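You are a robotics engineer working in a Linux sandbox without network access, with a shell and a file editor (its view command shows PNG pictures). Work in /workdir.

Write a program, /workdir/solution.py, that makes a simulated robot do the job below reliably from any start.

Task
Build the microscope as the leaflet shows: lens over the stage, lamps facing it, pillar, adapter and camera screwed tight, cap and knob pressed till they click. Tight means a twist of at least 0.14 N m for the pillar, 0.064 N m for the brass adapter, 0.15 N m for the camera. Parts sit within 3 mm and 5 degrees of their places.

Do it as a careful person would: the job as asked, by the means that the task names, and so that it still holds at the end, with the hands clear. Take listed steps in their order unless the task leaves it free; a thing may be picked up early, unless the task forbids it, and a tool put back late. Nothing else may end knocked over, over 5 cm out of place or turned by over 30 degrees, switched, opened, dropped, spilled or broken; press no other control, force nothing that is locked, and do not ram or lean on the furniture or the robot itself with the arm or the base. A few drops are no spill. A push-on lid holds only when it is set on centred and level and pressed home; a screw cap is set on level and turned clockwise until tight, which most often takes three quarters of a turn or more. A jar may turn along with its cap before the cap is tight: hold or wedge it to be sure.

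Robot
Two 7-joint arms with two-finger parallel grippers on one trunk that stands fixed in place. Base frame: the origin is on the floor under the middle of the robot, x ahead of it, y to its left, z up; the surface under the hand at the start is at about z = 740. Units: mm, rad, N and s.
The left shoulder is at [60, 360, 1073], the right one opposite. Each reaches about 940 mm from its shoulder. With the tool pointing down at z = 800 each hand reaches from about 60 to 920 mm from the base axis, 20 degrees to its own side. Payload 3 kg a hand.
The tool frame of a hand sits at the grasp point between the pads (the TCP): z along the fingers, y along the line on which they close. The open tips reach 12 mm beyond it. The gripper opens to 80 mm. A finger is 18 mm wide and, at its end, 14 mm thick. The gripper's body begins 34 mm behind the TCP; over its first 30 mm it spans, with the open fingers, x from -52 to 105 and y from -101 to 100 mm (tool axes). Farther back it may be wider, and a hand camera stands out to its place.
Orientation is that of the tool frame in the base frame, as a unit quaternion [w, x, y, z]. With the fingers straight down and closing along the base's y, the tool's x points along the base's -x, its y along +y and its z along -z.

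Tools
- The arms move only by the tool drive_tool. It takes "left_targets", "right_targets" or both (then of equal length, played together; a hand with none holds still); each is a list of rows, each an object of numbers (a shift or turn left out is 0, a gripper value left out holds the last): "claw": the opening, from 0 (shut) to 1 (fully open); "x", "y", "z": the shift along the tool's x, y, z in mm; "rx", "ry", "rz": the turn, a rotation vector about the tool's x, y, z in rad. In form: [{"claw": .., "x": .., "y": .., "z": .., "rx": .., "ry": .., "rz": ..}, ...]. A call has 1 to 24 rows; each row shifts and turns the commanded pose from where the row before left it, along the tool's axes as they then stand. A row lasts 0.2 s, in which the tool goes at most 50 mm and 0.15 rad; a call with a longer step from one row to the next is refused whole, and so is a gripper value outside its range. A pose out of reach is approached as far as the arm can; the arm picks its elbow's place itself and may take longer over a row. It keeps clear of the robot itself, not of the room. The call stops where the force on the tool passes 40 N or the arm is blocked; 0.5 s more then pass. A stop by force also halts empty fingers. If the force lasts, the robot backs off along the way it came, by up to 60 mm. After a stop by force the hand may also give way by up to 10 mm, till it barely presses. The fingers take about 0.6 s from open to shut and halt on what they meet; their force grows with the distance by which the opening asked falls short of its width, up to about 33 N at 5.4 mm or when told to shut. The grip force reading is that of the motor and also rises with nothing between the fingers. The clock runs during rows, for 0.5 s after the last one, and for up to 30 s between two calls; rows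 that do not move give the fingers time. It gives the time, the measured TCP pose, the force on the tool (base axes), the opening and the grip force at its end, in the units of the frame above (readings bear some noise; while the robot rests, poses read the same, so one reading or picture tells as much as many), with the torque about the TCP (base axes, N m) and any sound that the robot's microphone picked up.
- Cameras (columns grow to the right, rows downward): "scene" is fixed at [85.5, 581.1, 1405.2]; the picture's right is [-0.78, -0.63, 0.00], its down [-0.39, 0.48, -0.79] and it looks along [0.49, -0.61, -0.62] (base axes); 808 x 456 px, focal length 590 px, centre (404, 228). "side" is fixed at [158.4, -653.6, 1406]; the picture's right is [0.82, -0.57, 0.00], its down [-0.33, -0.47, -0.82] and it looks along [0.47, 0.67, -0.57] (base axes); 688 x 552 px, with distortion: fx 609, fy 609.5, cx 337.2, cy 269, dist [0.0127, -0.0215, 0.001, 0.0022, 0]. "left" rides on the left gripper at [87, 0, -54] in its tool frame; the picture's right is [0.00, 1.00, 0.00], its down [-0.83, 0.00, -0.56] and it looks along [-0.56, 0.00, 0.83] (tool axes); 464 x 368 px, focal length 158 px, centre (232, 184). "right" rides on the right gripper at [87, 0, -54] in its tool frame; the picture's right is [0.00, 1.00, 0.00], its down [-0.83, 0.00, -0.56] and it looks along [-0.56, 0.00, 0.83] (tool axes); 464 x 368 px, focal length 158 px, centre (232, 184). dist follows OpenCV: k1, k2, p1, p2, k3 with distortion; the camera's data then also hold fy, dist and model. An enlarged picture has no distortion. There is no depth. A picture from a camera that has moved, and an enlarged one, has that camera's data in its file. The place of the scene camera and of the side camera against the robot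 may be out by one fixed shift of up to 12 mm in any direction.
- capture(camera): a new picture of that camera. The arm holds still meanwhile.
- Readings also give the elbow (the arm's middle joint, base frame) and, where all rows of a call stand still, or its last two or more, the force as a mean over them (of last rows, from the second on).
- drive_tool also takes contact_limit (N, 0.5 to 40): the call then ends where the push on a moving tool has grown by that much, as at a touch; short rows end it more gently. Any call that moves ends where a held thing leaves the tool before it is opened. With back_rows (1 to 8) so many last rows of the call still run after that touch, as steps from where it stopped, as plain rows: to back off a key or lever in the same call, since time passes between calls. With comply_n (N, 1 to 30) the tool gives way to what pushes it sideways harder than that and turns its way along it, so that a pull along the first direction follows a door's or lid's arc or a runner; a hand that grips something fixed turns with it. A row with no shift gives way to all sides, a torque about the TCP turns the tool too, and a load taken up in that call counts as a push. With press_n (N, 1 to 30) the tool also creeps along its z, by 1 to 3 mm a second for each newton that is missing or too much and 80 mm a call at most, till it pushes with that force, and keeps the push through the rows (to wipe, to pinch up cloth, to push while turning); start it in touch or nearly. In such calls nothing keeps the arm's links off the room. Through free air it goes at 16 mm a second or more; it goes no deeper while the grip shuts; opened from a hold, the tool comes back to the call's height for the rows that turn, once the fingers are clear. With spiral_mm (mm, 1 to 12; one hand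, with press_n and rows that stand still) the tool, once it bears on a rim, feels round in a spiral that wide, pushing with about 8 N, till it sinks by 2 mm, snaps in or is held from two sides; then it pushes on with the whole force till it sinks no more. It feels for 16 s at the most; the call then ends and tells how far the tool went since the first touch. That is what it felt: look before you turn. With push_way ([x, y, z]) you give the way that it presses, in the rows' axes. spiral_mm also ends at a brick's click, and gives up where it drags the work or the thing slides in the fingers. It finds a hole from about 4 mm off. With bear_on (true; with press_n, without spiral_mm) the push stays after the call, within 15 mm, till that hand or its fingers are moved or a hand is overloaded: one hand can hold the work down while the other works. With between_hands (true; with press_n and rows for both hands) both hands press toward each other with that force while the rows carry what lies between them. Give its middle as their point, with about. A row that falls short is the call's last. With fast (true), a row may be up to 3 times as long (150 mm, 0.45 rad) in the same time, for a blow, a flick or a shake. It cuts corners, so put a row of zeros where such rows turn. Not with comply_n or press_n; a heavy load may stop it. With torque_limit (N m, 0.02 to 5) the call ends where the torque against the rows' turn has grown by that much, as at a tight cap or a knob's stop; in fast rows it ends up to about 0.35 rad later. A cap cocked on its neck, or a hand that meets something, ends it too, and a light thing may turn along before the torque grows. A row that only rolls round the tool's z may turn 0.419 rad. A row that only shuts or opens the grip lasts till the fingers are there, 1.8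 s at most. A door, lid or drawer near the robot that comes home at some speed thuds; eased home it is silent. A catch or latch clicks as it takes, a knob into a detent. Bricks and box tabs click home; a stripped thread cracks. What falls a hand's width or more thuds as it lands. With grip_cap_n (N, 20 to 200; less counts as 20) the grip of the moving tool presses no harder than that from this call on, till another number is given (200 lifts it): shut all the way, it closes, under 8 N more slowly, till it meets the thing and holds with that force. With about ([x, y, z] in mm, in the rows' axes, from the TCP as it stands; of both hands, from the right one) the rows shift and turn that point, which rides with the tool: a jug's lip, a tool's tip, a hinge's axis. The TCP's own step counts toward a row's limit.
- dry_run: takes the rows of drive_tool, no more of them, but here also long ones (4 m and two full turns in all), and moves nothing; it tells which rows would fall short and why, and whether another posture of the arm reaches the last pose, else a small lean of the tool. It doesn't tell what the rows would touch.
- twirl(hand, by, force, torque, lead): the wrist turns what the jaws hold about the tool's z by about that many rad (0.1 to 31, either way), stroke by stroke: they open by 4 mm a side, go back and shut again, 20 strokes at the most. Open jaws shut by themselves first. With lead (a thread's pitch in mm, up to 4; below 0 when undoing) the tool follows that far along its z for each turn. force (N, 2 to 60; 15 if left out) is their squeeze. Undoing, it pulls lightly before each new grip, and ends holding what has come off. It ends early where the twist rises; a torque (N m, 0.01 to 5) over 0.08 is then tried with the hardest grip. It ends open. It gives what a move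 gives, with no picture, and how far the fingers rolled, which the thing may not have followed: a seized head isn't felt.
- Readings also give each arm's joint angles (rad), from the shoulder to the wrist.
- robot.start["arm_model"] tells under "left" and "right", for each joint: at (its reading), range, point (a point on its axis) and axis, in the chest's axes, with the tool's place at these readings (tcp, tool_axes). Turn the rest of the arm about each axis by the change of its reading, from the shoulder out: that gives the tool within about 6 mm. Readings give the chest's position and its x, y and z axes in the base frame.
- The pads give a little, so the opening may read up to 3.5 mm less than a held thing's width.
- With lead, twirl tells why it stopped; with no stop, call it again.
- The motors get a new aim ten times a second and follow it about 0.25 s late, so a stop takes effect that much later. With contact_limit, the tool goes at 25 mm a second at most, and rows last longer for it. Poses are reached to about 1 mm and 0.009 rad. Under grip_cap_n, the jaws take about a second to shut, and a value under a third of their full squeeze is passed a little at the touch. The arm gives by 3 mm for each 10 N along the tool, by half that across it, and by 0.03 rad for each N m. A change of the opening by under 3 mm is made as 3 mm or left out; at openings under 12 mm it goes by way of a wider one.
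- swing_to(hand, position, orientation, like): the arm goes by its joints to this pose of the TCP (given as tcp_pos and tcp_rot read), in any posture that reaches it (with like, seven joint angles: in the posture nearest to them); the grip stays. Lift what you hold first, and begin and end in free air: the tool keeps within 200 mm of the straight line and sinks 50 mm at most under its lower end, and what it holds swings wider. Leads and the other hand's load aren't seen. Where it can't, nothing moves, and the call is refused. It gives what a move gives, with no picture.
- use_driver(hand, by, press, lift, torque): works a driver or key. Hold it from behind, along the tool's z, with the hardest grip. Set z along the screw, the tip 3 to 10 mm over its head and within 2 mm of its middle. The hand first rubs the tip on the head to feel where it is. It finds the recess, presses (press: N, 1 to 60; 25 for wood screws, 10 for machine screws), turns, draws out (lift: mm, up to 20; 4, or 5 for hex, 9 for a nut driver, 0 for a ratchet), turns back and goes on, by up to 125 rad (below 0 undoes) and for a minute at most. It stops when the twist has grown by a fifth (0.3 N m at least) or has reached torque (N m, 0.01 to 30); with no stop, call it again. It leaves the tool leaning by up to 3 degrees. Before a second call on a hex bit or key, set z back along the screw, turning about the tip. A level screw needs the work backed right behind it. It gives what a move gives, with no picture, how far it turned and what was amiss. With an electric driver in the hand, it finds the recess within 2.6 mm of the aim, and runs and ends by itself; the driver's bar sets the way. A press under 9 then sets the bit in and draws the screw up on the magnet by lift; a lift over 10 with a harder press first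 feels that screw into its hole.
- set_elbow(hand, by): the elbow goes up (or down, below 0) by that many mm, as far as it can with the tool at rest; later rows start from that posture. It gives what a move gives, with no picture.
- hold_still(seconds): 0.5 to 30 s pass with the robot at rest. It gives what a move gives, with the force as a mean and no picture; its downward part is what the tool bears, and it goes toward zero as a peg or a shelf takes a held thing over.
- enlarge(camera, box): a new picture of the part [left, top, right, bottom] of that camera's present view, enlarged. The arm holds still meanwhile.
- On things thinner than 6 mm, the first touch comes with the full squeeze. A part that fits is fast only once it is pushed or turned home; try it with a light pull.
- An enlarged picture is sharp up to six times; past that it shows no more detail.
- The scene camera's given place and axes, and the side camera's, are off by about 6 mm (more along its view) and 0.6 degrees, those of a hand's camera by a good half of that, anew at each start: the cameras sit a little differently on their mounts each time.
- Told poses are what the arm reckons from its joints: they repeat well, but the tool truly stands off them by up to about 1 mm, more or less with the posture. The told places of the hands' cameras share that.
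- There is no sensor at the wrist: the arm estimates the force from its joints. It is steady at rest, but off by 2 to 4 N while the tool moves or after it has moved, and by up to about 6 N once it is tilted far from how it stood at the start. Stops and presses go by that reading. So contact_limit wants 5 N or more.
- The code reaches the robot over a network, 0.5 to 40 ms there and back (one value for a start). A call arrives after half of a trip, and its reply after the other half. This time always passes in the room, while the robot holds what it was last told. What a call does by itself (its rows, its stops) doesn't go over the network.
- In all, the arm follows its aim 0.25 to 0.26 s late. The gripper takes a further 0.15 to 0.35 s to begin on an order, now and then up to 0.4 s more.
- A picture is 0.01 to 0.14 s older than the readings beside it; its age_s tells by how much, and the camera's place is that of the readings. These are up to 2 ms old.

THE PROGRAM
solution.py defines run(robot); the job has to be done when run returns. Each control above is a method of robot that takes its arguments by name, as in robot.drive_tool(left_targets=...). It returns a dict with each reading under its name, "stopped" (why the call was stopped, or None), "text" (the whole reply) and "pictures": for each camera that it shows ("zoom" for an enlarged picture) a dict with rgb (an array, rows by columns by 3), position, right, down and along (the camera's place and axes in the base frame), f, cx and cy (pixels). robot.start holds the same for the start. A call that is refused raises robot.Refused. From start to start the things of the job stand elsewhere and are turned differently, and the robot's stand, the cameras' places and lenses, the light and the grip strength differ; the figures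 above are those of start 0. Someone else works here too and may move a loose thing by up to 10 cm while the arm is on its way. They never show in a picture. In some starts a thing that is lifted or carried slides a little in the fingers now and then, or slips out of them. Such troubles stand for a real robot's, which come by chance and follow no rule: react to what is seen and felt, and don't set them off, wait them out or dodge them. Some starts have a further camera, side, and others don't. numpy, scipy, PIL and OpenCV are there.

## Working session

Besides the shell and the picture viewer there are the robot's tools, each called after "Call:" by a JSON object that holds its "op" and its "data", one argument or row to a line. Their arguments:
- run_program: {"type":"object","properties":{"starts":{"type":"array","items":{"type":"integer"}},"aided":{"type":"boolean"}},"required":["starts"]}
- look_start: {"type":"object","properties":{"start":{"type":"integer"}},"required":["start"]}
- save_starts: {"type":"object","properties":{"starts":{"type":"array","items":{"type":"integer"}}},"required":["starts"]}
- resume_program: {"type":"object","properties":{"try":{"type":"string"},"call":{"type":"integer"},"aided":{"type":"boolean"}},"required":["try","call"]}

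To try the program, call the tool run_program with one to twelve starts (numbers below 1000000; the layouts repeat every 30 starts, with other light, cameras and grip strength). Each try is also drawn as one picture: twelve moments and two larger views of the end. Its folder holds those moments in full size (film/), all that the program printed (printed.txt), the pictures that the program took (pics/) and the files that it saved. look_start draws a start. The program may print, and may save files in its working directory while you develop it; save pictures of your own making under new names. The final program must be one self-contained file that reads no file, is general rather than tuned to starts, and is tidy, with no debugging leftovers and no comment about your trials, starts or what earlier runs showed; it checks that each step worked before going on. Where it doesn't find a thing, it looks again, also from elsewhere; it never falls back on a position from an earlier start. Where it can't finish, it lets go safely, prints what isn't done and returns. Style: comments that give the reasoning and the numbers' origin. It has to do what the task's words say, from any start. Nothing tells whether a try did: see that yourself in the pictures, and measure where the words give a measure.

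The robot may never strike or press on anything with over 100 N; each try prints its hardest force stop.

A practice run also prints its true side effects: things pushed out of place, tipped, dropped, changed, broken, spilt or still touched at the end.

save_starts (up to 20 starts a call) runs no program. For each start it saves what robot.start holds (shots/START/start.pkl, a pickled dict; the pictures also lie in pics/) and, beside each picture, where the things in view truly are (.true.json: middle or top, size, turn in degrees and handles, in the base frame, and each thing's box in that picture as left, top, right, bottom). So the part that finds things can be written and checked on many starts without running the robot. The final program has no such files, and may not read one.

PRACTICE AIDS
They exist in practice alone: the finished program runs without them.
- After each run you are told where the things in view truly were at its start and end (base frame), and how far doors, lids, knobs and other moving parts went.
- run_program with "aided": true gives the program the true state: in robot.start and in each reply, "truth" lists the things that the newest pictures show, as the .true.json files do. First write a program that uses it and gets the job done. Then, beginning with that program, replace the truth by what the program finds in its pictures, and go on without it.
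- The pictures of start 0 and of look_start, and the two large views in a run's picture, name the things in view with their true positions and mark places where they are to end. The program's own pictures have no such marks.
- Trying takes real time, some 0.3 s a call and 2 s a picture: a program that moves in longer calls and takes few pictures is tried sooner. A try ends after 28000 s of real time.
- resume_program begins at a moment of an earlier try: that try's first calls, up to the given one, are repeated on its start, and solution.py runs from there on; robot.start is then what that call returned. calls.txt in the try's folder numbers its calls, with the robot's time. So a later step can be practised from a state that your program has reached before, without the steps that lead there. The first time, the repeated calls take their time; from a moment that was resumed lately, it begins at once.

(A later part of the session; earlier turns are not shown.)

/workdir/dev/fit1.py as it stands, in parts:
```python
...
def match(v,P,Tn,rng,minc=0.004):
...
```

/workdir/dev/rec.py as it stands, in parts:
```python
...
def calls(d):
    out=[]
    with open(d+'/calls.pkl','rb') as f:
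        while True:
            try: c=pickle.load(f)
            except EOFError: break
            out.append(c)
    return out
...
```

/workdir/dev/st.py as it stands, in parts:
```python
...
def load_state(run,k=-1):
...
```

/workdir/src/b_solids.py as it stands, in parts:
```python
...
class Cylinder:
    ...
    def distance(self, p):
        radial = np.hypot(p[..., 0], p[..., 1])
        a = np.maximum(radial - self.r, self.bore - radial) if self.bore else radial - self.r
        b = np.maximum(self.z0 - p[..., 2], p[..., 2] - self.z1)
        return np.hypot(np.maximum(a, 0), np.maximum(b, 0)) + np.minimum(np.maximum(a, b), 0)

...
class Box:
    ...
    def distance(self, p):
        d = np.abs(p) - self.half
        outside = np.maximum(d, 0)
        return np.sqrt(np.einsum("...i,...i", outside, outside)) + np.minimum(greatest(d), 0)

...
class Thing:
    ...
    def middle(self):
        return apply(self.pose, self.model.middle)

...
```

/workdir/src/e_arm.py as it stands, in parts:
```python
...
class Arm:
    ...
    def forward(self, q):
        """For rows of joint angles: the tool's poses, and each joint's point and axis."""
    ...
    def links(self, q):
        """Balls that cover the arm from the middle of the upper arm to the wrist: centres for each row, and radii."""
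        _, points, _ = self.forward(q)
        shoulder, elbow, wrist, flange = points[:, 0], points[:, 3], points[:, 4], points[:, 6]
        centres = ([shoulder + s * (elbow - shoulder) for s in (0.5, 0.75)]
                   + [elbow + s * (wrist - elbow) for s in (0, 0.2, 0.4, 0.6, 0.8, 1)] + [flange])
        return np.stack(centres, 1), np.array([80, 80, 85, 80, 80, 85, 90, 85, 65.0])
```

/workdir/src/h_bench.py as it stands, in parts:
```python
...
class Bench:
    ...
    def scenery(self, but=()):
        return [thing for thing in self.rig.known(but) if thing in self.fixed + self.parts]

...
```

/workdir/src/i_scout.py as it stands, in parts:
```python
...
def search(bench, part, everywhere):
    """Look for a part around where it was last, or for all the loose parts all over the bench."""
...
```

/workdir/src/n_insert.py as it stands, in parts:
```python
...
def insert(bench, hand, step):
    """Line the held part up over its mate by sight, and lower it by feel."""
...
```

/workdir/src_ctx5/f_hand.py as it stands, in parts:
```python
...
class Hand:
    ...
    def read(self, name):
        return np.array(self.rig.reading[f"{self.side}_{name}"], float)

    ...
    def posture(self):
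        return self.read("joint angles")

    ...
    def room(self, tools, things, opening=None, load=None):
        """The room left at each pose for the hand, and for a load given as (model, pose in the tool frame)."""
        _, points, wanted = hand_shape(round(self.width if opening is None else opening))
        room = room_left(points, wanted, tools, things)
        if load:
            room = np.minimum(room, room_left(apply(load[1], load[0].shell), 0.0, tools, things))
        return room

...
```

View /workdir/pics/a.png

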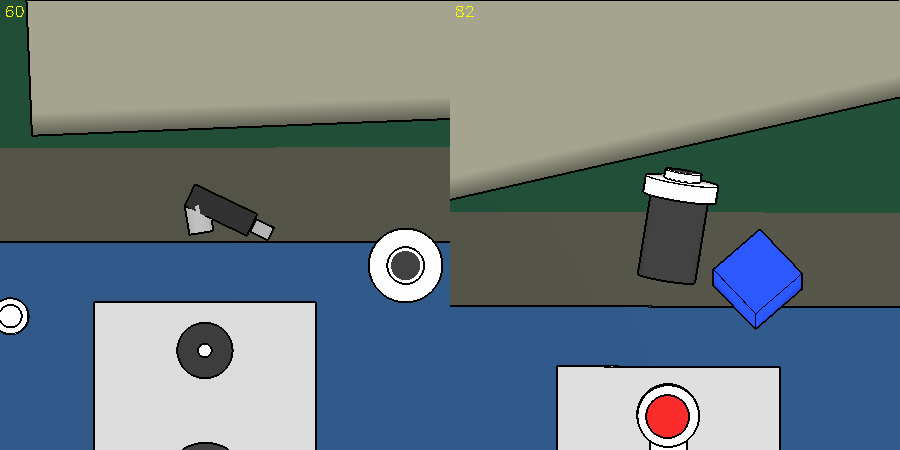

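```bash
cd /workdir; cat > dev/tx.py <<'E'
import sys,glob; sys.path.insert(0,'/workdir/dev')
from rec import *
d=glob.glob('/workdir/runs/*'+sys.argv[1])[-1]; C=[c for c in calls(d)[1:] if 'refused' not in c[2]]
for n in sys.argv[2:]:
    r=C[int(n)-1][2]; print(n,' | '.join(l for l in r['text'].split('\n') if not any(l.startswith(k) for k in('left_tcp','right_tcp','left_wri','right_wri','left_wid','right_wid','left_gr','right_gr','chest','left_el','right_el')))[:700])
E
python3 dev/tx.py 032_start82 644 645
```

```text
644 time: 921.0 | left_joint angles: [-0.007, 0.785, 0.346, 1.723, -0.716, 0.026, -2.37] | right_joint angles: [-0.243, -0.611, -0.117, 2.445, -0.073, 1.304, -0.319] | left joints allow a turn about the tool's z of: [1.571, -5.934]
645 time: 926.2 | left_joint angles: [0.148, 1.018, 0.141, 1.573, -0.744, -0.136, -2.286] | right_joint angles: [-0.243, -0.611, -0.117, 2.445, -0.073, 1.304, -0.319] | left joints allow a turn about the tool's z of: [1.745, -6.109] | the left forearm leant on something, up to 30 N
```

```bash
cd /workdir; cat > dev/notes.py <<'E'
"""unusual remarks in replies: python3 dev/notes.py run..."""
import sys,glob,re,collections; sys.path.insert(0,'/workdir/dev')
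from rec import *
for pat in sys.argv[1:]:
  for d in sorted(glob.glob('/workdir/runs/'+pat+'*')):
    C=[c for c in calls(d)[1:] if 'refused' not in c[2]]; cnt=collections.defaultdict(list)
    for n,c in enumerate(C,1):
        for l in c[2]['text'].split('\n'):
            if re.match(r'(left|right)_|chest|time|\w+ joints allow|stopped|picture|heard: (a )?(snap|click)',l) or not l.strip(): continue
            cnt[re.sub(r'-?[0-9.]+','#',l)[:90]].append(n)
    print(d[-11:],{k:(v[:4],len(v)) for k,v in cnt.items() if re.search(os.environ.get('PAT','.'),k)} if (os:=__import__('os')) else '')
E
PAT='lean|thud|crack|touch|hit|bump' python3 dev/notes.py 027 030 032 | cut -c1-300; python3 dev/notes.py 032_start64 | cut -c1-1500; cat > /tmp/t7.py <<'E'
exec(open('/workdir/dev/plan.py').read())
rig,B,steps=load_state('032_start82',630); h=rig.hands[0]
q=np.array([[0.148, 1.018, 0.141, 1.573, -0.744, -0.136, -2.286]]); T,P,A=h.arm.forward(q); print(P[0].round(),A[0].round(2),T[0].round(2))
c,r=h.arm.links(q)
for t in B.scenery():
    d=(t.distance(c,150)-r)[0]
    if d.min()<40: print(t.name,t.middle.round(),d.round(), h.room(T,[t],64))
E
python3 /tmp/t7.py
```

```text
027_start11 {'the left tool went since the first touch: [#, #, #]': ([237], 1), 'the right tool went since the first touch: [#, #, #]': ([483], 1)}
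027_start35 {'the right tool went since the first touch: [#, #, #]': ([164, 472], 2), 'the left tool went since the first touch: [#, #, #]': ([216, 251, 253, 390], 4)}
/027_start5 {'the right tool went since the first touch: [#, #, #]': ([164, 486], 2), 'the left tool went since the first touch: [#, #, #]': ([250], 1)}
030_start30 {}
030_start32 {'the left tool went since the first touch: [#, #, #]': ([220, 347, 349, 488], 4), 'the right tool went since the first touch: [#, #, #]': ([579], 1)}
030_start33 {}
030_start41 {'the left tool went since the first touch: [#, #, #]': ([238, 380], 2), 'the right tool went since the first touch: [#, #, #]': ([459], 1)}
030_start47 {'the left tool went since the first touch: [#, #, #]': ([240, 427, 429, 431], 6)}
030_start65 {'the left tool went since the first touch: [#, #, #]': ([279, 281], 2), 'the right tool went since the first touch: [#, #, #]': ([552], 1)}
032_start60 {}
032_start64 {'the left tool went since the first touch: [#, #, #]': ([149, 320, 362], 3), 'the right tool went since the first touch: [#, #, #]': ([690, 693, 695, 864], 4)}
032_start77 {'the left tool went since the first touch: [#, #, #]': ([285, 287], 2), 'the right tool went since the first touch: [#, #, #]': ([633], 1)}
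032_start82 {'the left tool went since the first touch: [#, #, #]': ([125, 275], 2), 'the right tool went since the first touch: [#, #, #]': ([613], 1), 'the left forearm leant on something, up to # N': ([645, 646, 664, 665], 14)}
032_start64 {'taken': ([5, 9], 2), '# times; it has an f, cx and cy of its own': ([12, 15, 16, 20], 219), 'the left tool went since the first touch: [#, #, #]': ([149, 320, 362], 3), 'the right tool went since the first touch: [#, #, #]': ([690, 693, 695, 864], 4), 'stops so far: #, the hardest at # N': ([1008, 1009, 1010, 1011], 317)}
[[  60.  360. 1073.]
 [  60.  360. 1073.]
 [ 326.  320. 1239.]
 [ 367.  303. 1169.]
 [ 625.  210.  889.]
 [ 625.  210.  889.]
 [ 719.  113.  857.]] [[ 0.    0.   -1.  ]
 [ 0.15  0.99  0.  ]
 [-0.84  0.13 -0.53]
 [ 0.22  0.97 -0.12]
 [-0.49  0.22  0.84]
 [ 0.73  0.63  0.27]
 [-0.55  0.31  0.77]] [[  0.82  -0.18   0.55 774.44]
 [  0.01  -0.95  -0.31  81.83]
 [  0.58   0.26  -0.77 779.4 ]
 [  0.     0.     0.     1.  ]]
camera [710.  26. 766.] [514. 459. 400. 346. 287. 224. 160. 106.  21.] [14.41]
cap [620.  86. 944.] [311. 234. 153. 106.  83.  94.  44.  33.  53.] [7.64]
focus arm [572.  86. 855.] [200. 199. 216. 163. 106. 114.  51.  18.  15.] [15.92]
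pillar [620.  86. 858.] [314. 237. 155. 109.  85. 101.  46.  25.  24.] [9.43]
lens [748.  80. 763.] [414. 335. 267. 217. 161. 103. 162.  93.  12.] [1.6]
sleeve [620.  86. 804.] [308. 232. 246. 195. 138.  77.  78.  31.  20.] [31.66]
lamp [531. 138. 798.] [226. 239. 257. 205. 149.  87.  51.  32. 114.] [60.]
```

```bash
cd /workdir; ls runs/032_start82/film | head -20; cat > /tmp/t8.py <<'E'
exec(open('/workdir/dev/plan.py').read())
rig,B,steps=load_state('032_start77',0)
C=[c for c in calls('/workdir/runs/032_start77')[1:] if 'refused' not in c[2]]
print([ (k,v['rgb'].shape) for k,v in rig.robot.start['pictures'].items()])
for h in rig.hands:
    T,P,A=h.arm.forward(h.posture[None]); print(P[0].round(),A[0].round(2))
E
python3 /tmp/t8.py; ls runs/032_start82/pics | head -5;  ls runs/032_start82/pics | wc -l
```

```text
00_0s.png
01_33s.png
02_69s.png
03_108s.png
04_190s.png
05_269s.png
06_420s.png
07_577s.png
08_750s.png
09_881s.png
10_1030s.png
11_1214s.png
[('scene', (456, 808, 3)), ('right', (368, 464, 3)), ('left', (368, 464, 3)), ('side', (552, 688, 3))]
[[  60.  360. 1073.]
 [  60.  360. 1073.]
 [ -28.  366. 1377.]
 [  50.  352. 1399.]
 [ 406.  295. 1245.]
 [ 406.  295. 1245.]
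 [ 493.  282. 1138.]] [[ 0.    0.   -1.  ]
 [ 0.07  1.    0.  ]
 [ 0.28 -0.02 -0.96]
 [ 0.17  0.98  0.03]
 [-0.81  0.12  0.58]
 [ 0.15  0.99 -0.  ]
 [ 0.    0.    1.  ]]
[[  60. -360. 1073.]
 [  60. -360. 1073.]
 [ 116. -346. 1384.]
 [ 193. -321. 1369.]
 [ 555. -201. 1274.]
 [ 555. -201. 1274.]
 [ 638. -173. 1167.]] [[ 0.    0.    1.  ]
 [-0.24  0.97  0.  ]
 [ 0.18  0.04  0.98]
 [-0.31  0.95  0.01]
 [ 0.85  0.28 -0.44]
 [-0.32  0.95 -0.  ]
 [-0.   -0.   -1.  ]]
000_left.json
000_left.png
000_right.json
000_right.png
000_scene.json
304
```

View /workdir/runs/032_start82/film.png

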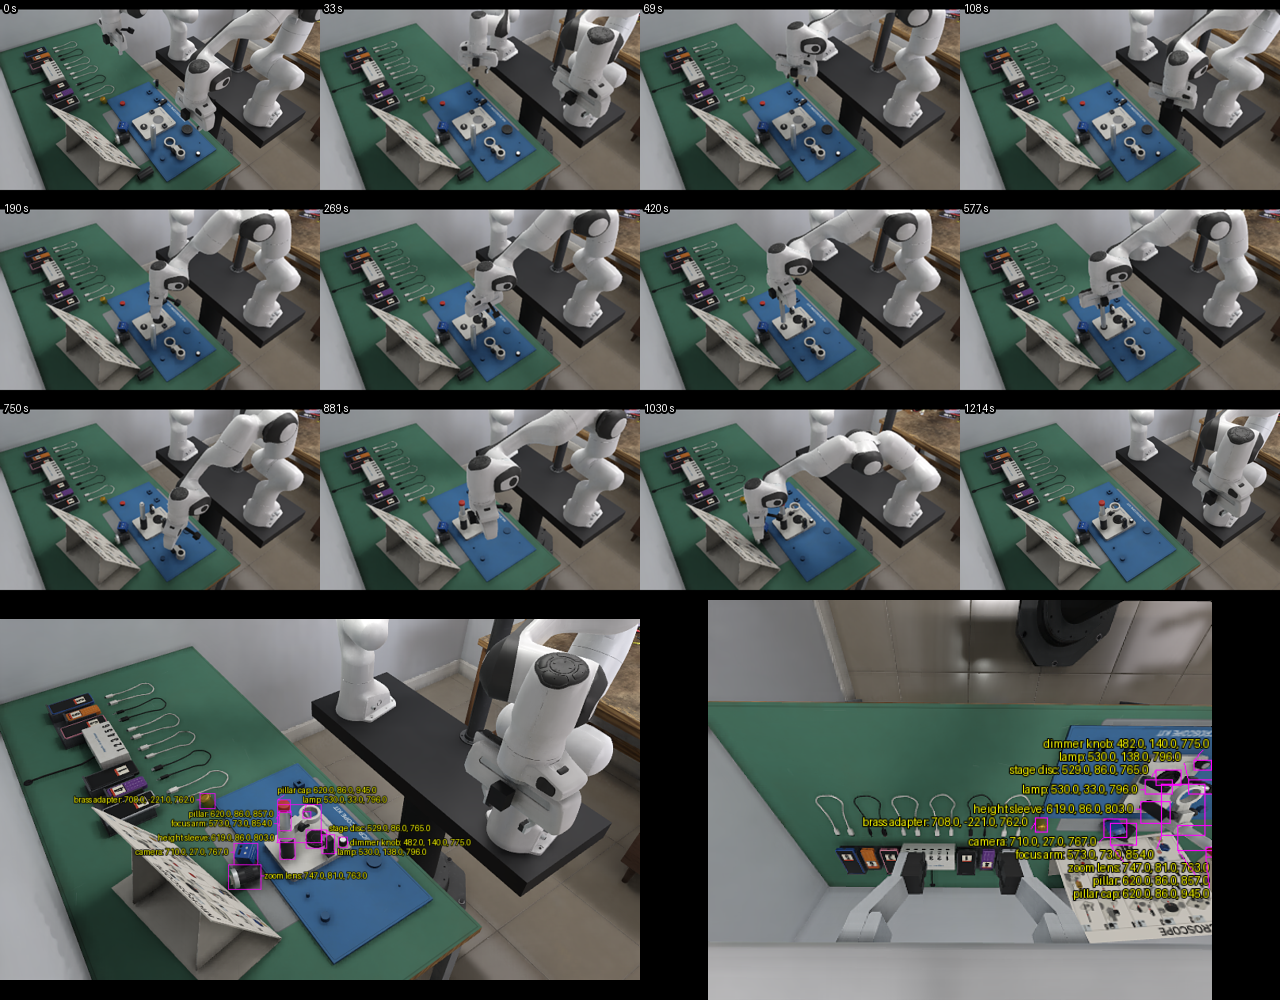

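```bash
cd /workdir && wc -l src/*.py
```

```text
    78 src/a_geom.py
   276 src/b_solids.py
    98 src/c_parts.py
   280 src/d_vision.py
    95 src/e_arm.py
   296 src/f_hand.py
    80 src/g_look.py
   170 src/h_bench.py
   101 src/i_scout.py
   108 src/j_grips.py
   232 src/k_handle.py
    70 src/l_steps.py
    84 src/m_fetch.py
   144 src/n_insert.py
   123 src/o_run.py
  2235 total
```

```bash
cd /workdir && cat src/a_geom.py src/b_solids.py src/c_parts.py
```

```text
import contextlib
import functools
import heapq
import itertools
import math
import re

import cv2
import numpy as np
from scipy.spatial.transform import Rotation

# ----------------------------------------------------------------------------
# Geometry. Poses are 4 x 4 matrices; lengths are mm, angles rad unless named.
# ----------------------------------------------------------------------------

X, Y, Z = np.eye(3)
DEG = math.pi / 180


def unit(v):
    v = np.asarray(v, float)
    return v / np.maximum(np.linalg.norm(v, axis=-1, keepdims=True), 1e-12)


def turn(vector):
    """Rotation matrix of a rotation vector."""
    return cv2.Rodrigues(np.asarray(vector, float))[0]


def turn_vector(matrix):
    return Rotation.from_matrix(matrix).as_rotvec()


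def pose(position=(0, 0, 0), rotation=None):
    out = np.eye(4)
    out[:3, 3] = position
    if rotation is not None:
        out[:3, :3] = rotation
    return out


def inverse(t):
    return pose(-t[:3, :3].T @ t[:3, 3], t[:3, :3].T)


def apply(t, points):
    return np.asarray(points, float) @ t[:3, :3].T + t[:3, 3]


def shifted(t, shift):
    """The pose moved by a vector given in the base's axes."""
    return pose(t[:3, 3] + shift, t[:3, :3])


def angle_between(a, b):
    return math.acos(float(np.clip(unit(a) @ unit(b), -1, 1)))


def shortest_turn(a, b):
    """The least rotation that takes direction a to direction b."""
    axis = np.cross(a, b)
    if np.linalg.norm(axis) < 1e-9:
        axis = np.cross(a, X if abs(unit(a)[0]) < 0.9 else Y)
    return turn(unit(axis) * angle_between(a, b))


def wrap(angle, period=2 * math.pi):
    return (angle + period / 2) % period - period / 2


def heading(v):
    return math.atan2(v[1], v[0])


def pose_gap(a, b):
    """Distance and angle between two poses."""
    return (float(np.linalg.norm(a[:3, 3] - b[:3, 3])),
            float(np.linalg.norm(turn_vector(a[:3, :3].T @ b[:3, :3]))))
# ----------------------------------------------------------------------------
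# Solids. One description of each part serves the picture search (coloured
# surface points), the fine fit (edges) and the clearance checks (distance).
# ----------------------------------------------------------------------------

SKIN = 0.25  # solids are shrunk by this for sight lines, so that they don't hide their own edges
HOUSING = 20.0  # sight lines end this far from the camera, outside its own housing


def slab(origin, ray, low, high):
    """Stretch of each ray (0 at the origin, 1 at its end) between two parallel planes."""
    ray = np.where(np.abs(ray) < 1e-9, 1e-9, ray)
    a, b = (low - origin) / ray, (high - origin) / ray
    return np.minimum(a, b), np.maximum(a, b)


def greatest(v):
    """Of the three coordinates; many times faster than max along so short an axis."""
    return np.maximum(np.maximum(v[..., 0], v[..., 1]), v[..., 2])


def circle(count):
    a = (np.arange(count) + 0.5) * 2 * math.pi / count
    return np.stack([np.cos(a), np.sin(a), 0 * a], 1)


def spread(low, high, step):
    count = max(1, round((high - low) / step))
    return low + (np.arange(count) + 0.5) * (high - low) / count


def ticks(low, high, step):
    return np.linspace(low, high, math.ceil((high - low) / step) + 1)


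def edge_rows(point, tangent, normal_a, normal_b, fillet):
    """Edge samples as rows: point, tangent, the two faces' normals, fillet radius.

    Of a rounded edge the fillet's centre line is kept, from which the outline
    follows for any direction of view.
    """
    point, tangent, normal_a, normal_b = np.broadcast_arrays(point, tangent, normal_a, normal_b)
    return np.column_stack([point - fillet * (normal_a + normal_b), tangent, normal_a, normal_b,
                            np.full(len(point), float(fillet))])


class Cylinder:
    """A cylinder along its frame's z; with a bore, a tube."""

    def __init__(self, diameter, z0, z1, colour, bore=0.0, fillet=0.0, frame=None, top=None):
        self.r, self.z0, self.z1, self.bore = diameter / 2, z0, z1, bore / 2
        self.colour, self.top, self.fillet = colour, top or colour, fillet
        self.frame = np.eye(4) if frame is None else frame
        self.back = inverse(self.frame)

    def edges(self, eye, step):
        rows = []
        for radius, side, fillet in ((self.r, 1, self.fillet), (self.bore, -1, 0.0)):
            if radius:
                out = circle(max(16, round(2 * math.pi * round(radius) / step)))
                for z, face in ((self.z0, -Z), (self.z1, Z)):
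                    rows.append(edge_rows(out * radius + z * Z, np.cross(Z, out), side * out, face, fillet))
        reach = math.hypot(eye[0], eye[1])
        if reach > self.r * 1.05:
            z = spread(0, 1, step / max(1, round(self.z1 - self.z0)))
            z = self.z0 + self.fillet + z * (self.z1 - self.z0 - 2 * self.fillet)
            for side in (1, -1):
                a = heading(eye) + side * math.acos(self.r / reach)
                out = np.array([math.cos(a), math.sin(a), 0])
                lean = 0.01 * unit([eye[0], eye[1], 0])
                rows.append(edge_rows(out * self.r + z[:, None] * Z, Z, out + lean, out - lean, 0.0))
        return np.vstack(rows)

    def entry(self, origin, ray):
        """Where along each ray (0 to 1) it enters the solid; infinite where it doesn't."""
        t0, t1 = slab(origin[:, 2], ray[:, 2], self.z0 + SKIN, self.z1 - SKIN)
        o, d = origin[:, :2], ray[:, :2]
        a = np.maximum((d * d).sum(1), 1e-9)
        b = (o * d).sum(1) / a
        radius = self.r - SKIN - 0.3 * self.fillet
        root = b * b - ((o * o).sum(1) - radius ** 2) / a
        half = np.sqrt(np.maximum(root, 0))
        t0 = np.maximum(np.maximum(t0, -b - half), 0)
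        t1 = np.minimum(np.minimum(t1, -b + half), 1)
        hit = (root > 0) & (t1 > t0)
        if self.bore:
            widest = np.maximum(np.linalg.norm(o + t0[:, None] * d, axis=1),
                                np.linalg.norm(o + t1[:, None] * d, axis=1))
            hit &= widest > self.bore + SKIN
        return np.where(hit, t0, np.inf)

    def distance(self, p):
        radial = np.hypot(p[..., 0], p[..., 1])
        a = np.maximum(radial - self.r, self.bore - radial) if self.bore else radial - self.r
        b = np.maximum(self.z0 - p[..., 2], p[..., 2] - self.z1)
        return np.hypot(np.maximum(a, 0), np.maximum(b, 0)) + np.minimum(np.maximum(a, b), 0)

    def surface(self, step):
        """Patches as (points, normals, area of each, colour)."""
        out = circle(max(8, round(2 * math.pi * self.r / step)))
        z = spread(self.z0, self.z1, step)
        side = (out[None] * self.r + z[:, None, None] * Z).reshape(-1, 3)
        patches = [(side, np.tile(out, (len(z), 1)),
                    2 * math.pi * self.r * (self.z1 - self.z0) / len(side), self.colour)]
        ring = np.vstack([circle(max(4, round(2 * math.pi * r / step))) * r
                          for r in spread(self.bore, self.r, step)])
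        area = math.pi * (self.r ** 2 - self.bore ** 2) / len(ring)
        for z, face, colour in ((self.z0, -Z, self.colour), (self.z1, Z, self.top)):
            patches.append((ring + z * Z, np.tile(face, (len(ring), 1)), area, colour))
        return patches

    def shell(self, step):
        """Points on the surface, the rims among them."""
        out = circle(max(8, round(2 * math.pi * self.r / step)))
        return (out[None] * self.r + ticks(self.z0, self.z1, step)[:, None, None] * Z).reshape(-1, 3)


class Box:
    """A box given by its spans; with a hole, a square tube along z."""

    def __init__(self, xs, ys, zs, colour, fillet=0.0, hole=0.0, corner=0.0, frame=None):
        spans = np.array([xs, ys, zs], float)
        self.half = (spans[:, 1] - spans[:, 0]) / 2
        self.colour, self.fillet, self.hole, self.corner = colour, fillet, hole / 2, corner
        self.frame = (np.eye(4) if frame is None else frame) @ pose(spans.mean(1))
        self.back = inverse(self.frame)

    def edges(self, eye, step):
        rows, axes = [], np.eye(3)
        for k in range(3):
            if k == 2 and self.corner:
                continue
            i, j = (k + 1) % 3, (k + 2) % 3
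            length = self.half[k] - max(self.fillet, self.corner)
            along = spread(-1, 1, step / max(1, round(length)))[:, None] * length * axes[k]
            for a in (axes[i], -axes[i]):
                for b in (axes[j], -axes[j]):
                    rows.append(edge_rows(along + (a + b) * self.half, axes[k], a, b, self.fillet))
        if self.hole:
            for out in (X, Y, -X, -Y):
                along = spread(-0.8, 0.8, 0.4)[:, None] * self.hole * np.cross(Z, out)
                rows.append(edge_rows(along + out * self.hole + self.half[2] * Z, np.cross(Z, out), -out, Z, 0.0))
        return np.vstack(rows)

    def entry(self, origin, ray):
        half = self.half - SKIN - 0.3 * self.fillet
        t0, t1 = slab(origin.T, ray.T, -half[:, None], half[:, None])
        t0, t1 = functools.reduce(np.maximum, t0, 0.0), functools.reduce(np.minimum, t1, 1.0)
        return np.where(t1 > t0, t0, np.inf)

    def distance(self, p):
        d = np.abs(p) - self.half
        outside = np.maximum(d, 0)
        return np.sqrt(np.einsum("...i,...i", outside, outside)) + np.minimum(greatest(d), 0)

    def surface(self, step):
        patches, axes = [], np.eye(3)
        for k in range(3):
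            i, j = (k + 1) % 3, (k + 2) % 3
            grid = (spread(-self.half[i], self.half[i], step)[:, None, None] * axes[i]
                    + spread(-self.half[j], self.half[j], step)[None, :, None] * axes[j]).reshape(-1, 3)
            area = 4 * self.half[i] * self.half[j] / len(grid)
            for face in (axes[k], -axes[k]):
                patches.append((grid + face * self.half, np.tile(face, (len(grid), 1)), area, self.colour))
        return patches

    def shell(self, step):
        """Points on the surface, the edges and corners among them."""
        grid = np.stack(np.meshgrid(*[ticks(-h, h, step) for h in self.half]), -1).reshape(-1, 3)
        return grid[self.distance(grid) > -1e-6]


class Model:
    """A rigid body made of solids. Marks are circles (centre, diameter) on its top or, at z = 0, its underside."""

    def __init__(self, solids, marks=(), round_=False, alike=()):
        self.solids, self.marks, self.round = solids, marks, round_
        self.alike = [np.eye(3), *alike]  # turns about its middle after which it looks the same
        size = max(float(np.ptp(s.shell(100.0), axis=0).max()) for s in solids)
        self.shell = np.vstack([apply(s.frame, s.shell(max(6.0, size / 25))) for s in solids])
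        self.low, self.high = self.shell.min(0), self.shell.max(0)
        self.middle = (self.low + self.high) / 2
        self.radius = float(np.linalg.norm(self.shell - self.middle, axis=1).max())

    def distance(self, points):
        return np.min([s.distance(apply(s.back, points)) for s in self.solids], axis=0)

    def hides(self, points, eye):
        return np.isfinite(self.entries(points, eye - points - HOUSING * unit(eye - points))).any(0)

    def entries(self, origins, rays):
        return np.array([s.entry(apply(s.back, origins), rays @ s.frame[:3, :3]) for s in self.solids])

    def twist(self, a, b):
        """The angle between two attitudes, as far as it shows."""
        if self.round:
            return min(angle_between(a[:, 2], b @ same[:, 2]) for same in self.alike)
        return math.acos(min(1.0, max(np.trace(a.T @ b @ same) - 1 for same in self.alike) / 2 + 1e-9))

    def alike_poses(self, a, b, shift=2.0, angle=0.1):
        return (np.linalg.norm(apply(a, self.middle) - apply(b, self.middle)) < shift
                and self.twist(a[:3, :3], b[:3, :3]) < angle)

    def changed(self, at, change):
        """The pose after three shifts and three turns about the middle, in the base's axes."""
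        middle = apply(at, self.middle)
        return pose(middle + change[:3], turn(change[3:6])) @ shifted(at, -middle)

    def samples(self):
        """Some 200 patches of the outer surface: points, normals, areas and colours."""
        step = math.sqrt(sum(len(p) * a for s in self.solids for p, _, a, _ in s.surface(self.radius)) / 220)
        patches = [(apply(s.frame, p), n @ s.frame[:3, :3].T, np.full(len(p), a), np.full(len(p), c))
                   for s in self.solids for p, n, a, c in s.surface(step)]
        columns = [np.concatenate(column) for column in zip(*patches)]
        outer = self.distance(columns[0] + 0.3 * columns[1]) > 0.1
        return [column[outer] for column in columns]

    def edges(self, eye, step):
        """Edge samples for an eye: points, tangents, which of them show, and which are outline."""
        rows = []
        for s in self.solids:
            e = s.edges(apply(s.back, eye), step)
            e[:, :12] = (e[:, :12].reshape(-1, 3) @ s.frame[:3, :3].T).reshape(-1, 12)
            e[:, :3] += s.frame[:3, 3]
            rows.append(e)
        for centre, diameter in self.marks:
            out = circle(max(12, round(math.pi * round(diameter) / step)))
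            face = Z if centre[2] else -Z
            rows.append(edge_rows(out * diameter / 2 + centre, np.cross(Z, out), face, face, 0.0))
        e = np.vstack(rows)
        point, tangent, a, b, fillet = e[:, :3], e[:, 3:6], e[:, 6:9], e[:, 9:12], e[:, 12]
        sight = unit(eye - point)
        faces_a, faces_b = (a * sight).sum(1) > 0, (b * sight).sum(1) > 0
        outline = faces_a != faces_b
        across = unit(np.cross(tangent, sight))
        across *= np.sign((across * (a + b)).sum(1))[:, None]
        point = point + fillet[:, None] * np.where(outline[:, None], across, unit(a + b))
        # Inside the outline a rounded edge is only a soft shade and can't be measured.
        shows = (outline | (faces_a & (fillet < 0.7))) & ~self.hides(point, eye)
        return point, tangent, shows, outline


class Thing:
    """A model at a pose in the base frame; the pose is None while it is not known."""

    def __init__(self, name, model, at=None, margin=0.0):
        self.name, self.model, self.pose, self.margin = name, model, at, margin
        self.astray = False  # it is known not to be at that pose any more
        self.likely = []     # poses off the ground into which it may have dropped

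    @property
    def middle(self):
        return apply(self.pose, self.model.middle)

    def distance(self, points, horizon):
        """Distance of each point less the thing's margin; exact only up to the horizon."""
        local = apply(inverse(self.pose), points)
        out = greatest(np.maximum(self.model.low - local, local - self.model.high))
        near = out < horizon
        if near.any():
            out[near] = self.model.distance(local[near])
        return out - self.margin


def hidden(points, eye, things):
    """Which points are out of the eye's sight behind any of the things."""
    out = np.zeros(len(points), bool)
    ray = points - eye
    for thing in things:
        share = np.clip(ray @ (thing.middle - eye) / (ray * ray).sum(1), 0, 1)
        near = ~out & (np.linalg.norm(eye + share[:, None] * ray - thing.middle, axis=1) < thing.model.radius + 1)
        if near.any():
            back = inverse(thing.pose)
            out[near] = thing.model.hides(apply(back, points[near]), apply(back, eye))
    return out
# ----------------------------------------------------------------------------
# The kit, the bench and the hand. Sizes were measured in enlarged pictures from
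# the hand cameras. A part's origin is the middle of its underside, z its axis
# as it is built in. The foot's origin is the middle of the stage on its top
# face, with x toward the pillar.
# ----------------------------------------------------------------------------

# LIGHT is white, grey and bare metal alike; MIXED is print and clutter of any colour.
BLACK, LIGHT, RED, GOLD, BLUE, BOARD, MAT, MIXED = range(8)

BOARD_TOP, TABLE_TOP = -16.0, -24.0  # in the foot's frame
PILLAR_X, SOCKET_Y, SHAFT = 90.0, 60.0, (-48.5, 54.0)
PILLAR_PEG = (113.0, 130.0, BOARD_TOP)  # where the board has a peg to stand the pillar on
RING_TOP = 15.5  # of the focus arm's big ring, on which the lens hangs by its collar
ACROSS = turn(X * 90 * DEG)

FOOT = Model(
    [Box((-67, 123), (-75, 75), (-16, 0), LIGHT, fillet=1.0, corner=10),
     Cylinder(37.7, 0, 4, BLACK, fillet=0.5, frame=pose((PILLAR_X, 0, 0))),
     Cylinder(10, 3, 15.6, LIGHT, fillet=0.8, frame=pose((PILLAR_X, 0, 0))),
     Cylinder(5.9, 0, 11, LIGHT, fillet=1.0, frame=pose((*SHAFT, 0)))]
    + [Box((-11, 11), (y - 11, y + 11), (0, 15), BLACK, fillet=0.4, hole=10.8) for y in (SOCKET_Y, -SOCKET_Y)],
    marks=[((0, 0, 0.01), 59)])
# The work board with the disc's pedestal, its lettering, the sleeve's peg, the knob's pin and two lamp holders.
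WORK_BOARD = Model(
    [Box((-137, 163), (-310, 310), (TABLE_TOP, BOARD_TOP), BOARD),
     Cylinder(40, BOARD_TOP, BOARD_TOP + 8, BOARD, frame=pose((-87, 140, 0))),
     Box((-129, -110), (-88, 88), (TABLE_TOP, BOARD_TOP + 0.05), MIXED),
     Cylinder(25, BOARD_TOP, BOARD_TOP + 11, BOARD, frame=pose((113, 215, 0))),
     Cylinder(7, BOARD_TOP, BOARD_TOP + 10, BOARD, frame=pose((-100, 240, 0)))]
    + [Box((-98, -76), (y - 11, y + 11), (BOARD_TOP, BOARD_TOP + 15), BOARD) for y in (-135, -215)])
# The table with the grey underlay and, to the right, the leads, plugs and phones that have nothing to do with the job.
TABLE = Model(
    [Box((-180, 480), (-1100, 428), (-60, TABLE_TOP), MAT),
     Box((-152, 226), (-230, 168), (-60, TABLE_TOP + 0.05), MIXED),
     Box((68, 262), (-1100, -352), (-60, TABLE_TOP + 4), MIXED),
     Box((222, 262), (-1100, -361), (-60, TABLE_TOP + 8), MIXED),
     Box((305, 480), (-1100, -345), (-60, TABLE_TOP + 70), MIXED)])
# An A3 sheet that leans back; its origin is the middle of its lower edge.
LEAN = pose((0, 0, 4), turn(Y * 29 * DEG))
LEAFLET = Model([Box((0, 1.5), (-210, 210), (0, 297), MIXED, frame=LEAN)])
# What the searches for the foot and the leaflet match: each with the ground around it.
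FOOT_ON_BOARD = Model(FOOT.solids + WORK_BOARD.solids[:1])
LEAFLET_ON_MAT = Model([Box((0, 1), (-210, 210), (0, 45), LIGHT, frame=LEAN), Box((-22, 0), (-210, 210), (-1, 0), MAT),
                        Box((-22, 20), (-250, -215), (-1, 0), MAT), Box((-22, 20), (215, 250), (-1, 0), MAT)])

DISC = Model([Cylinder(58, 0, 11, BLACK, fillet=0.8)], [((0, 0, 11), 50), ((0, 0, 11), 28)], round_=True)
KNOB = Model([Cylinder(21.7, 0, 16.8, BLACK, fillet=0.8), Cylinder(16, 16.6, 17, LIGHT)], [((0, 0, 0), 6.5)], round_=True)
PILLAR = Model([Cylinder(25, 0, 170, LIGHT, fillet=1.0), Cylinder(16, 169, 178, LIGHT, fillet=1.0)], round_=True)
SLEEVE = Model([Cylinder(36, 0, 70, BLACK, bore=25.9, fillet=0.5)], round_=True, alike=[turn(X * math.pi)])
CAP = Model([Cylinder(30, 0, 14, RED, fillet=1.6)], [((0, 0, 0), 16.4)], round_=True)
LENS = Model([Cylinder(39.8, 0, 55, BLACK, fillet=0.8), Cylinder(50, 55, 67, LIGHT, fillet=0.6),
              Cylinder(25, 67, 73, LIGHT), Cylinder(20, 72.7, 73.1, BLACK)], round_=True)
ADAPTER = Model([Cylinder(34, 0, 30, GOLD, fillet=0.8), Cylinder(25, 30, 36, GOLD)],
                [((0, 0, 36), 18), ((0, 0, 0), 25.5)], round_=True)
CAMERA = Model([Box((-22, 22), (-22, 22), (10, 46), BLUE, fillet=2.5), Cylinder(34, 0, 10, BLACK, fillet=0.5)],
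               alike=[turn(Z * k * 90 * DEG) for k in (1, 2, 3)])
# The lamp's head looks along its x and down.
LAMP = Model([Box((-8.75, 8.75), (-8.75, 8.75), (13.5, 61), BLACK, fillet=1.5),
              Box((-4.9, 4.9), (-4.9, 4.9), (0, 13.5), LIGHT),
              Cylinder(17, -19, 0, LIGHT, fillet=0.3, frame=pose((19.6, 0, 42.3), turn(Y * 124.6 * DEG)))])
# The focus arm's origin is under its collar; the big ring lies toward -x.
FOCUS_ARM = Model([Cylinder(42, 0, 33.5, LIGHT, bore=26, fillet=0.6),
                   Cylinder(56, 0, RING_TOP, LIGHT, bore=41, fillet=0.6, frame=pose((-PILLAR_X, 0, 0))),
                   Box((-47.5, -15), (-13, 13), (0, 30), LIGHT, fillet=1.5),
                   Box((-67, -40), (-13, 13), (0, 14), LIGHT, fillet=0.5),
                   Cylinder(21.5, -26, 26, BLACK, fillet=0.6, frame=pose((-36, 0, 16), ACROSS))])

FULL_OPENING = 80.0
TIP = 12.0  # how far the fingers reach beyond the TCP
EYE = np.array([87.0, 0.0, -54.0])  # the hand camera in the tool frame


@functools.lru_cache(maxsize=None)
def hand_shape(opening):
    """The hand in the tool frame: its model, and points on it, each with the room that it wants around it.

    The pads are known exactly and have to go close to things; the farther back a piece, the rougher its shape.
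    """
    def fingers(xs, inner, outer, zs):
        return [Box(xs, sorted((side * (opening / 2 + inner), side * (opening / 2 + outer))), zs, LIGHT)
                for side in (1, -1)]

    stalk = pose((30, 0, -95), turn(Y * 65 * DEG))
    pieces = [(fingers((-9, 9), 0, 14, (-7, TIP)), 4.5, 0.0),
              (fingers((-10, 10), 1, 18, (-22, -7)) + fingers((-10.5, 10.5), 3, 21, (-34, -22)), 8, 0.5),
              ([Box((-18, 18), (-102, 102), (-112, -34), LIGHT), Box((-52, -18), (-16, 16), (-82, -45), LIGHT),
                Box((75, 112), (-12, 12), (-83, -50), BLACK), Cylinder(18, 0, 56, BLACK, frame=stalk)], 13, 3.0),
              ([Cylinder(62, -112, -92, LIGHT), Cylinder(90, -200, -107, LIGHT),
                Box((-35, 35), (-92, 0), (-158, -112), LIGHT), Box((-12, 12), (0, 105), (-127, -112), LIGHT)], 20, 6.0)]
    shells = [(apply(s.frame, s.shell(step)), room) for solids, step, room in pieces for s in solids]
    return (Model([s for solids, _, _ in pieces for s in solids]), np.vstack([p for p, _ in shells]),
            np.concatenate([np.full(len(p), room) for p, room in shells]))


def tool_axes(yaw, tilt=0.0):
    """Fingers down. At yaw 0 they close along y with the camera on the robot's side; tilt lowers the camera."""
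    return turn(Z * yaw) @ np.diag([-1.0, 1.0, -1.0]) @ turn(-Y * tilt)
```

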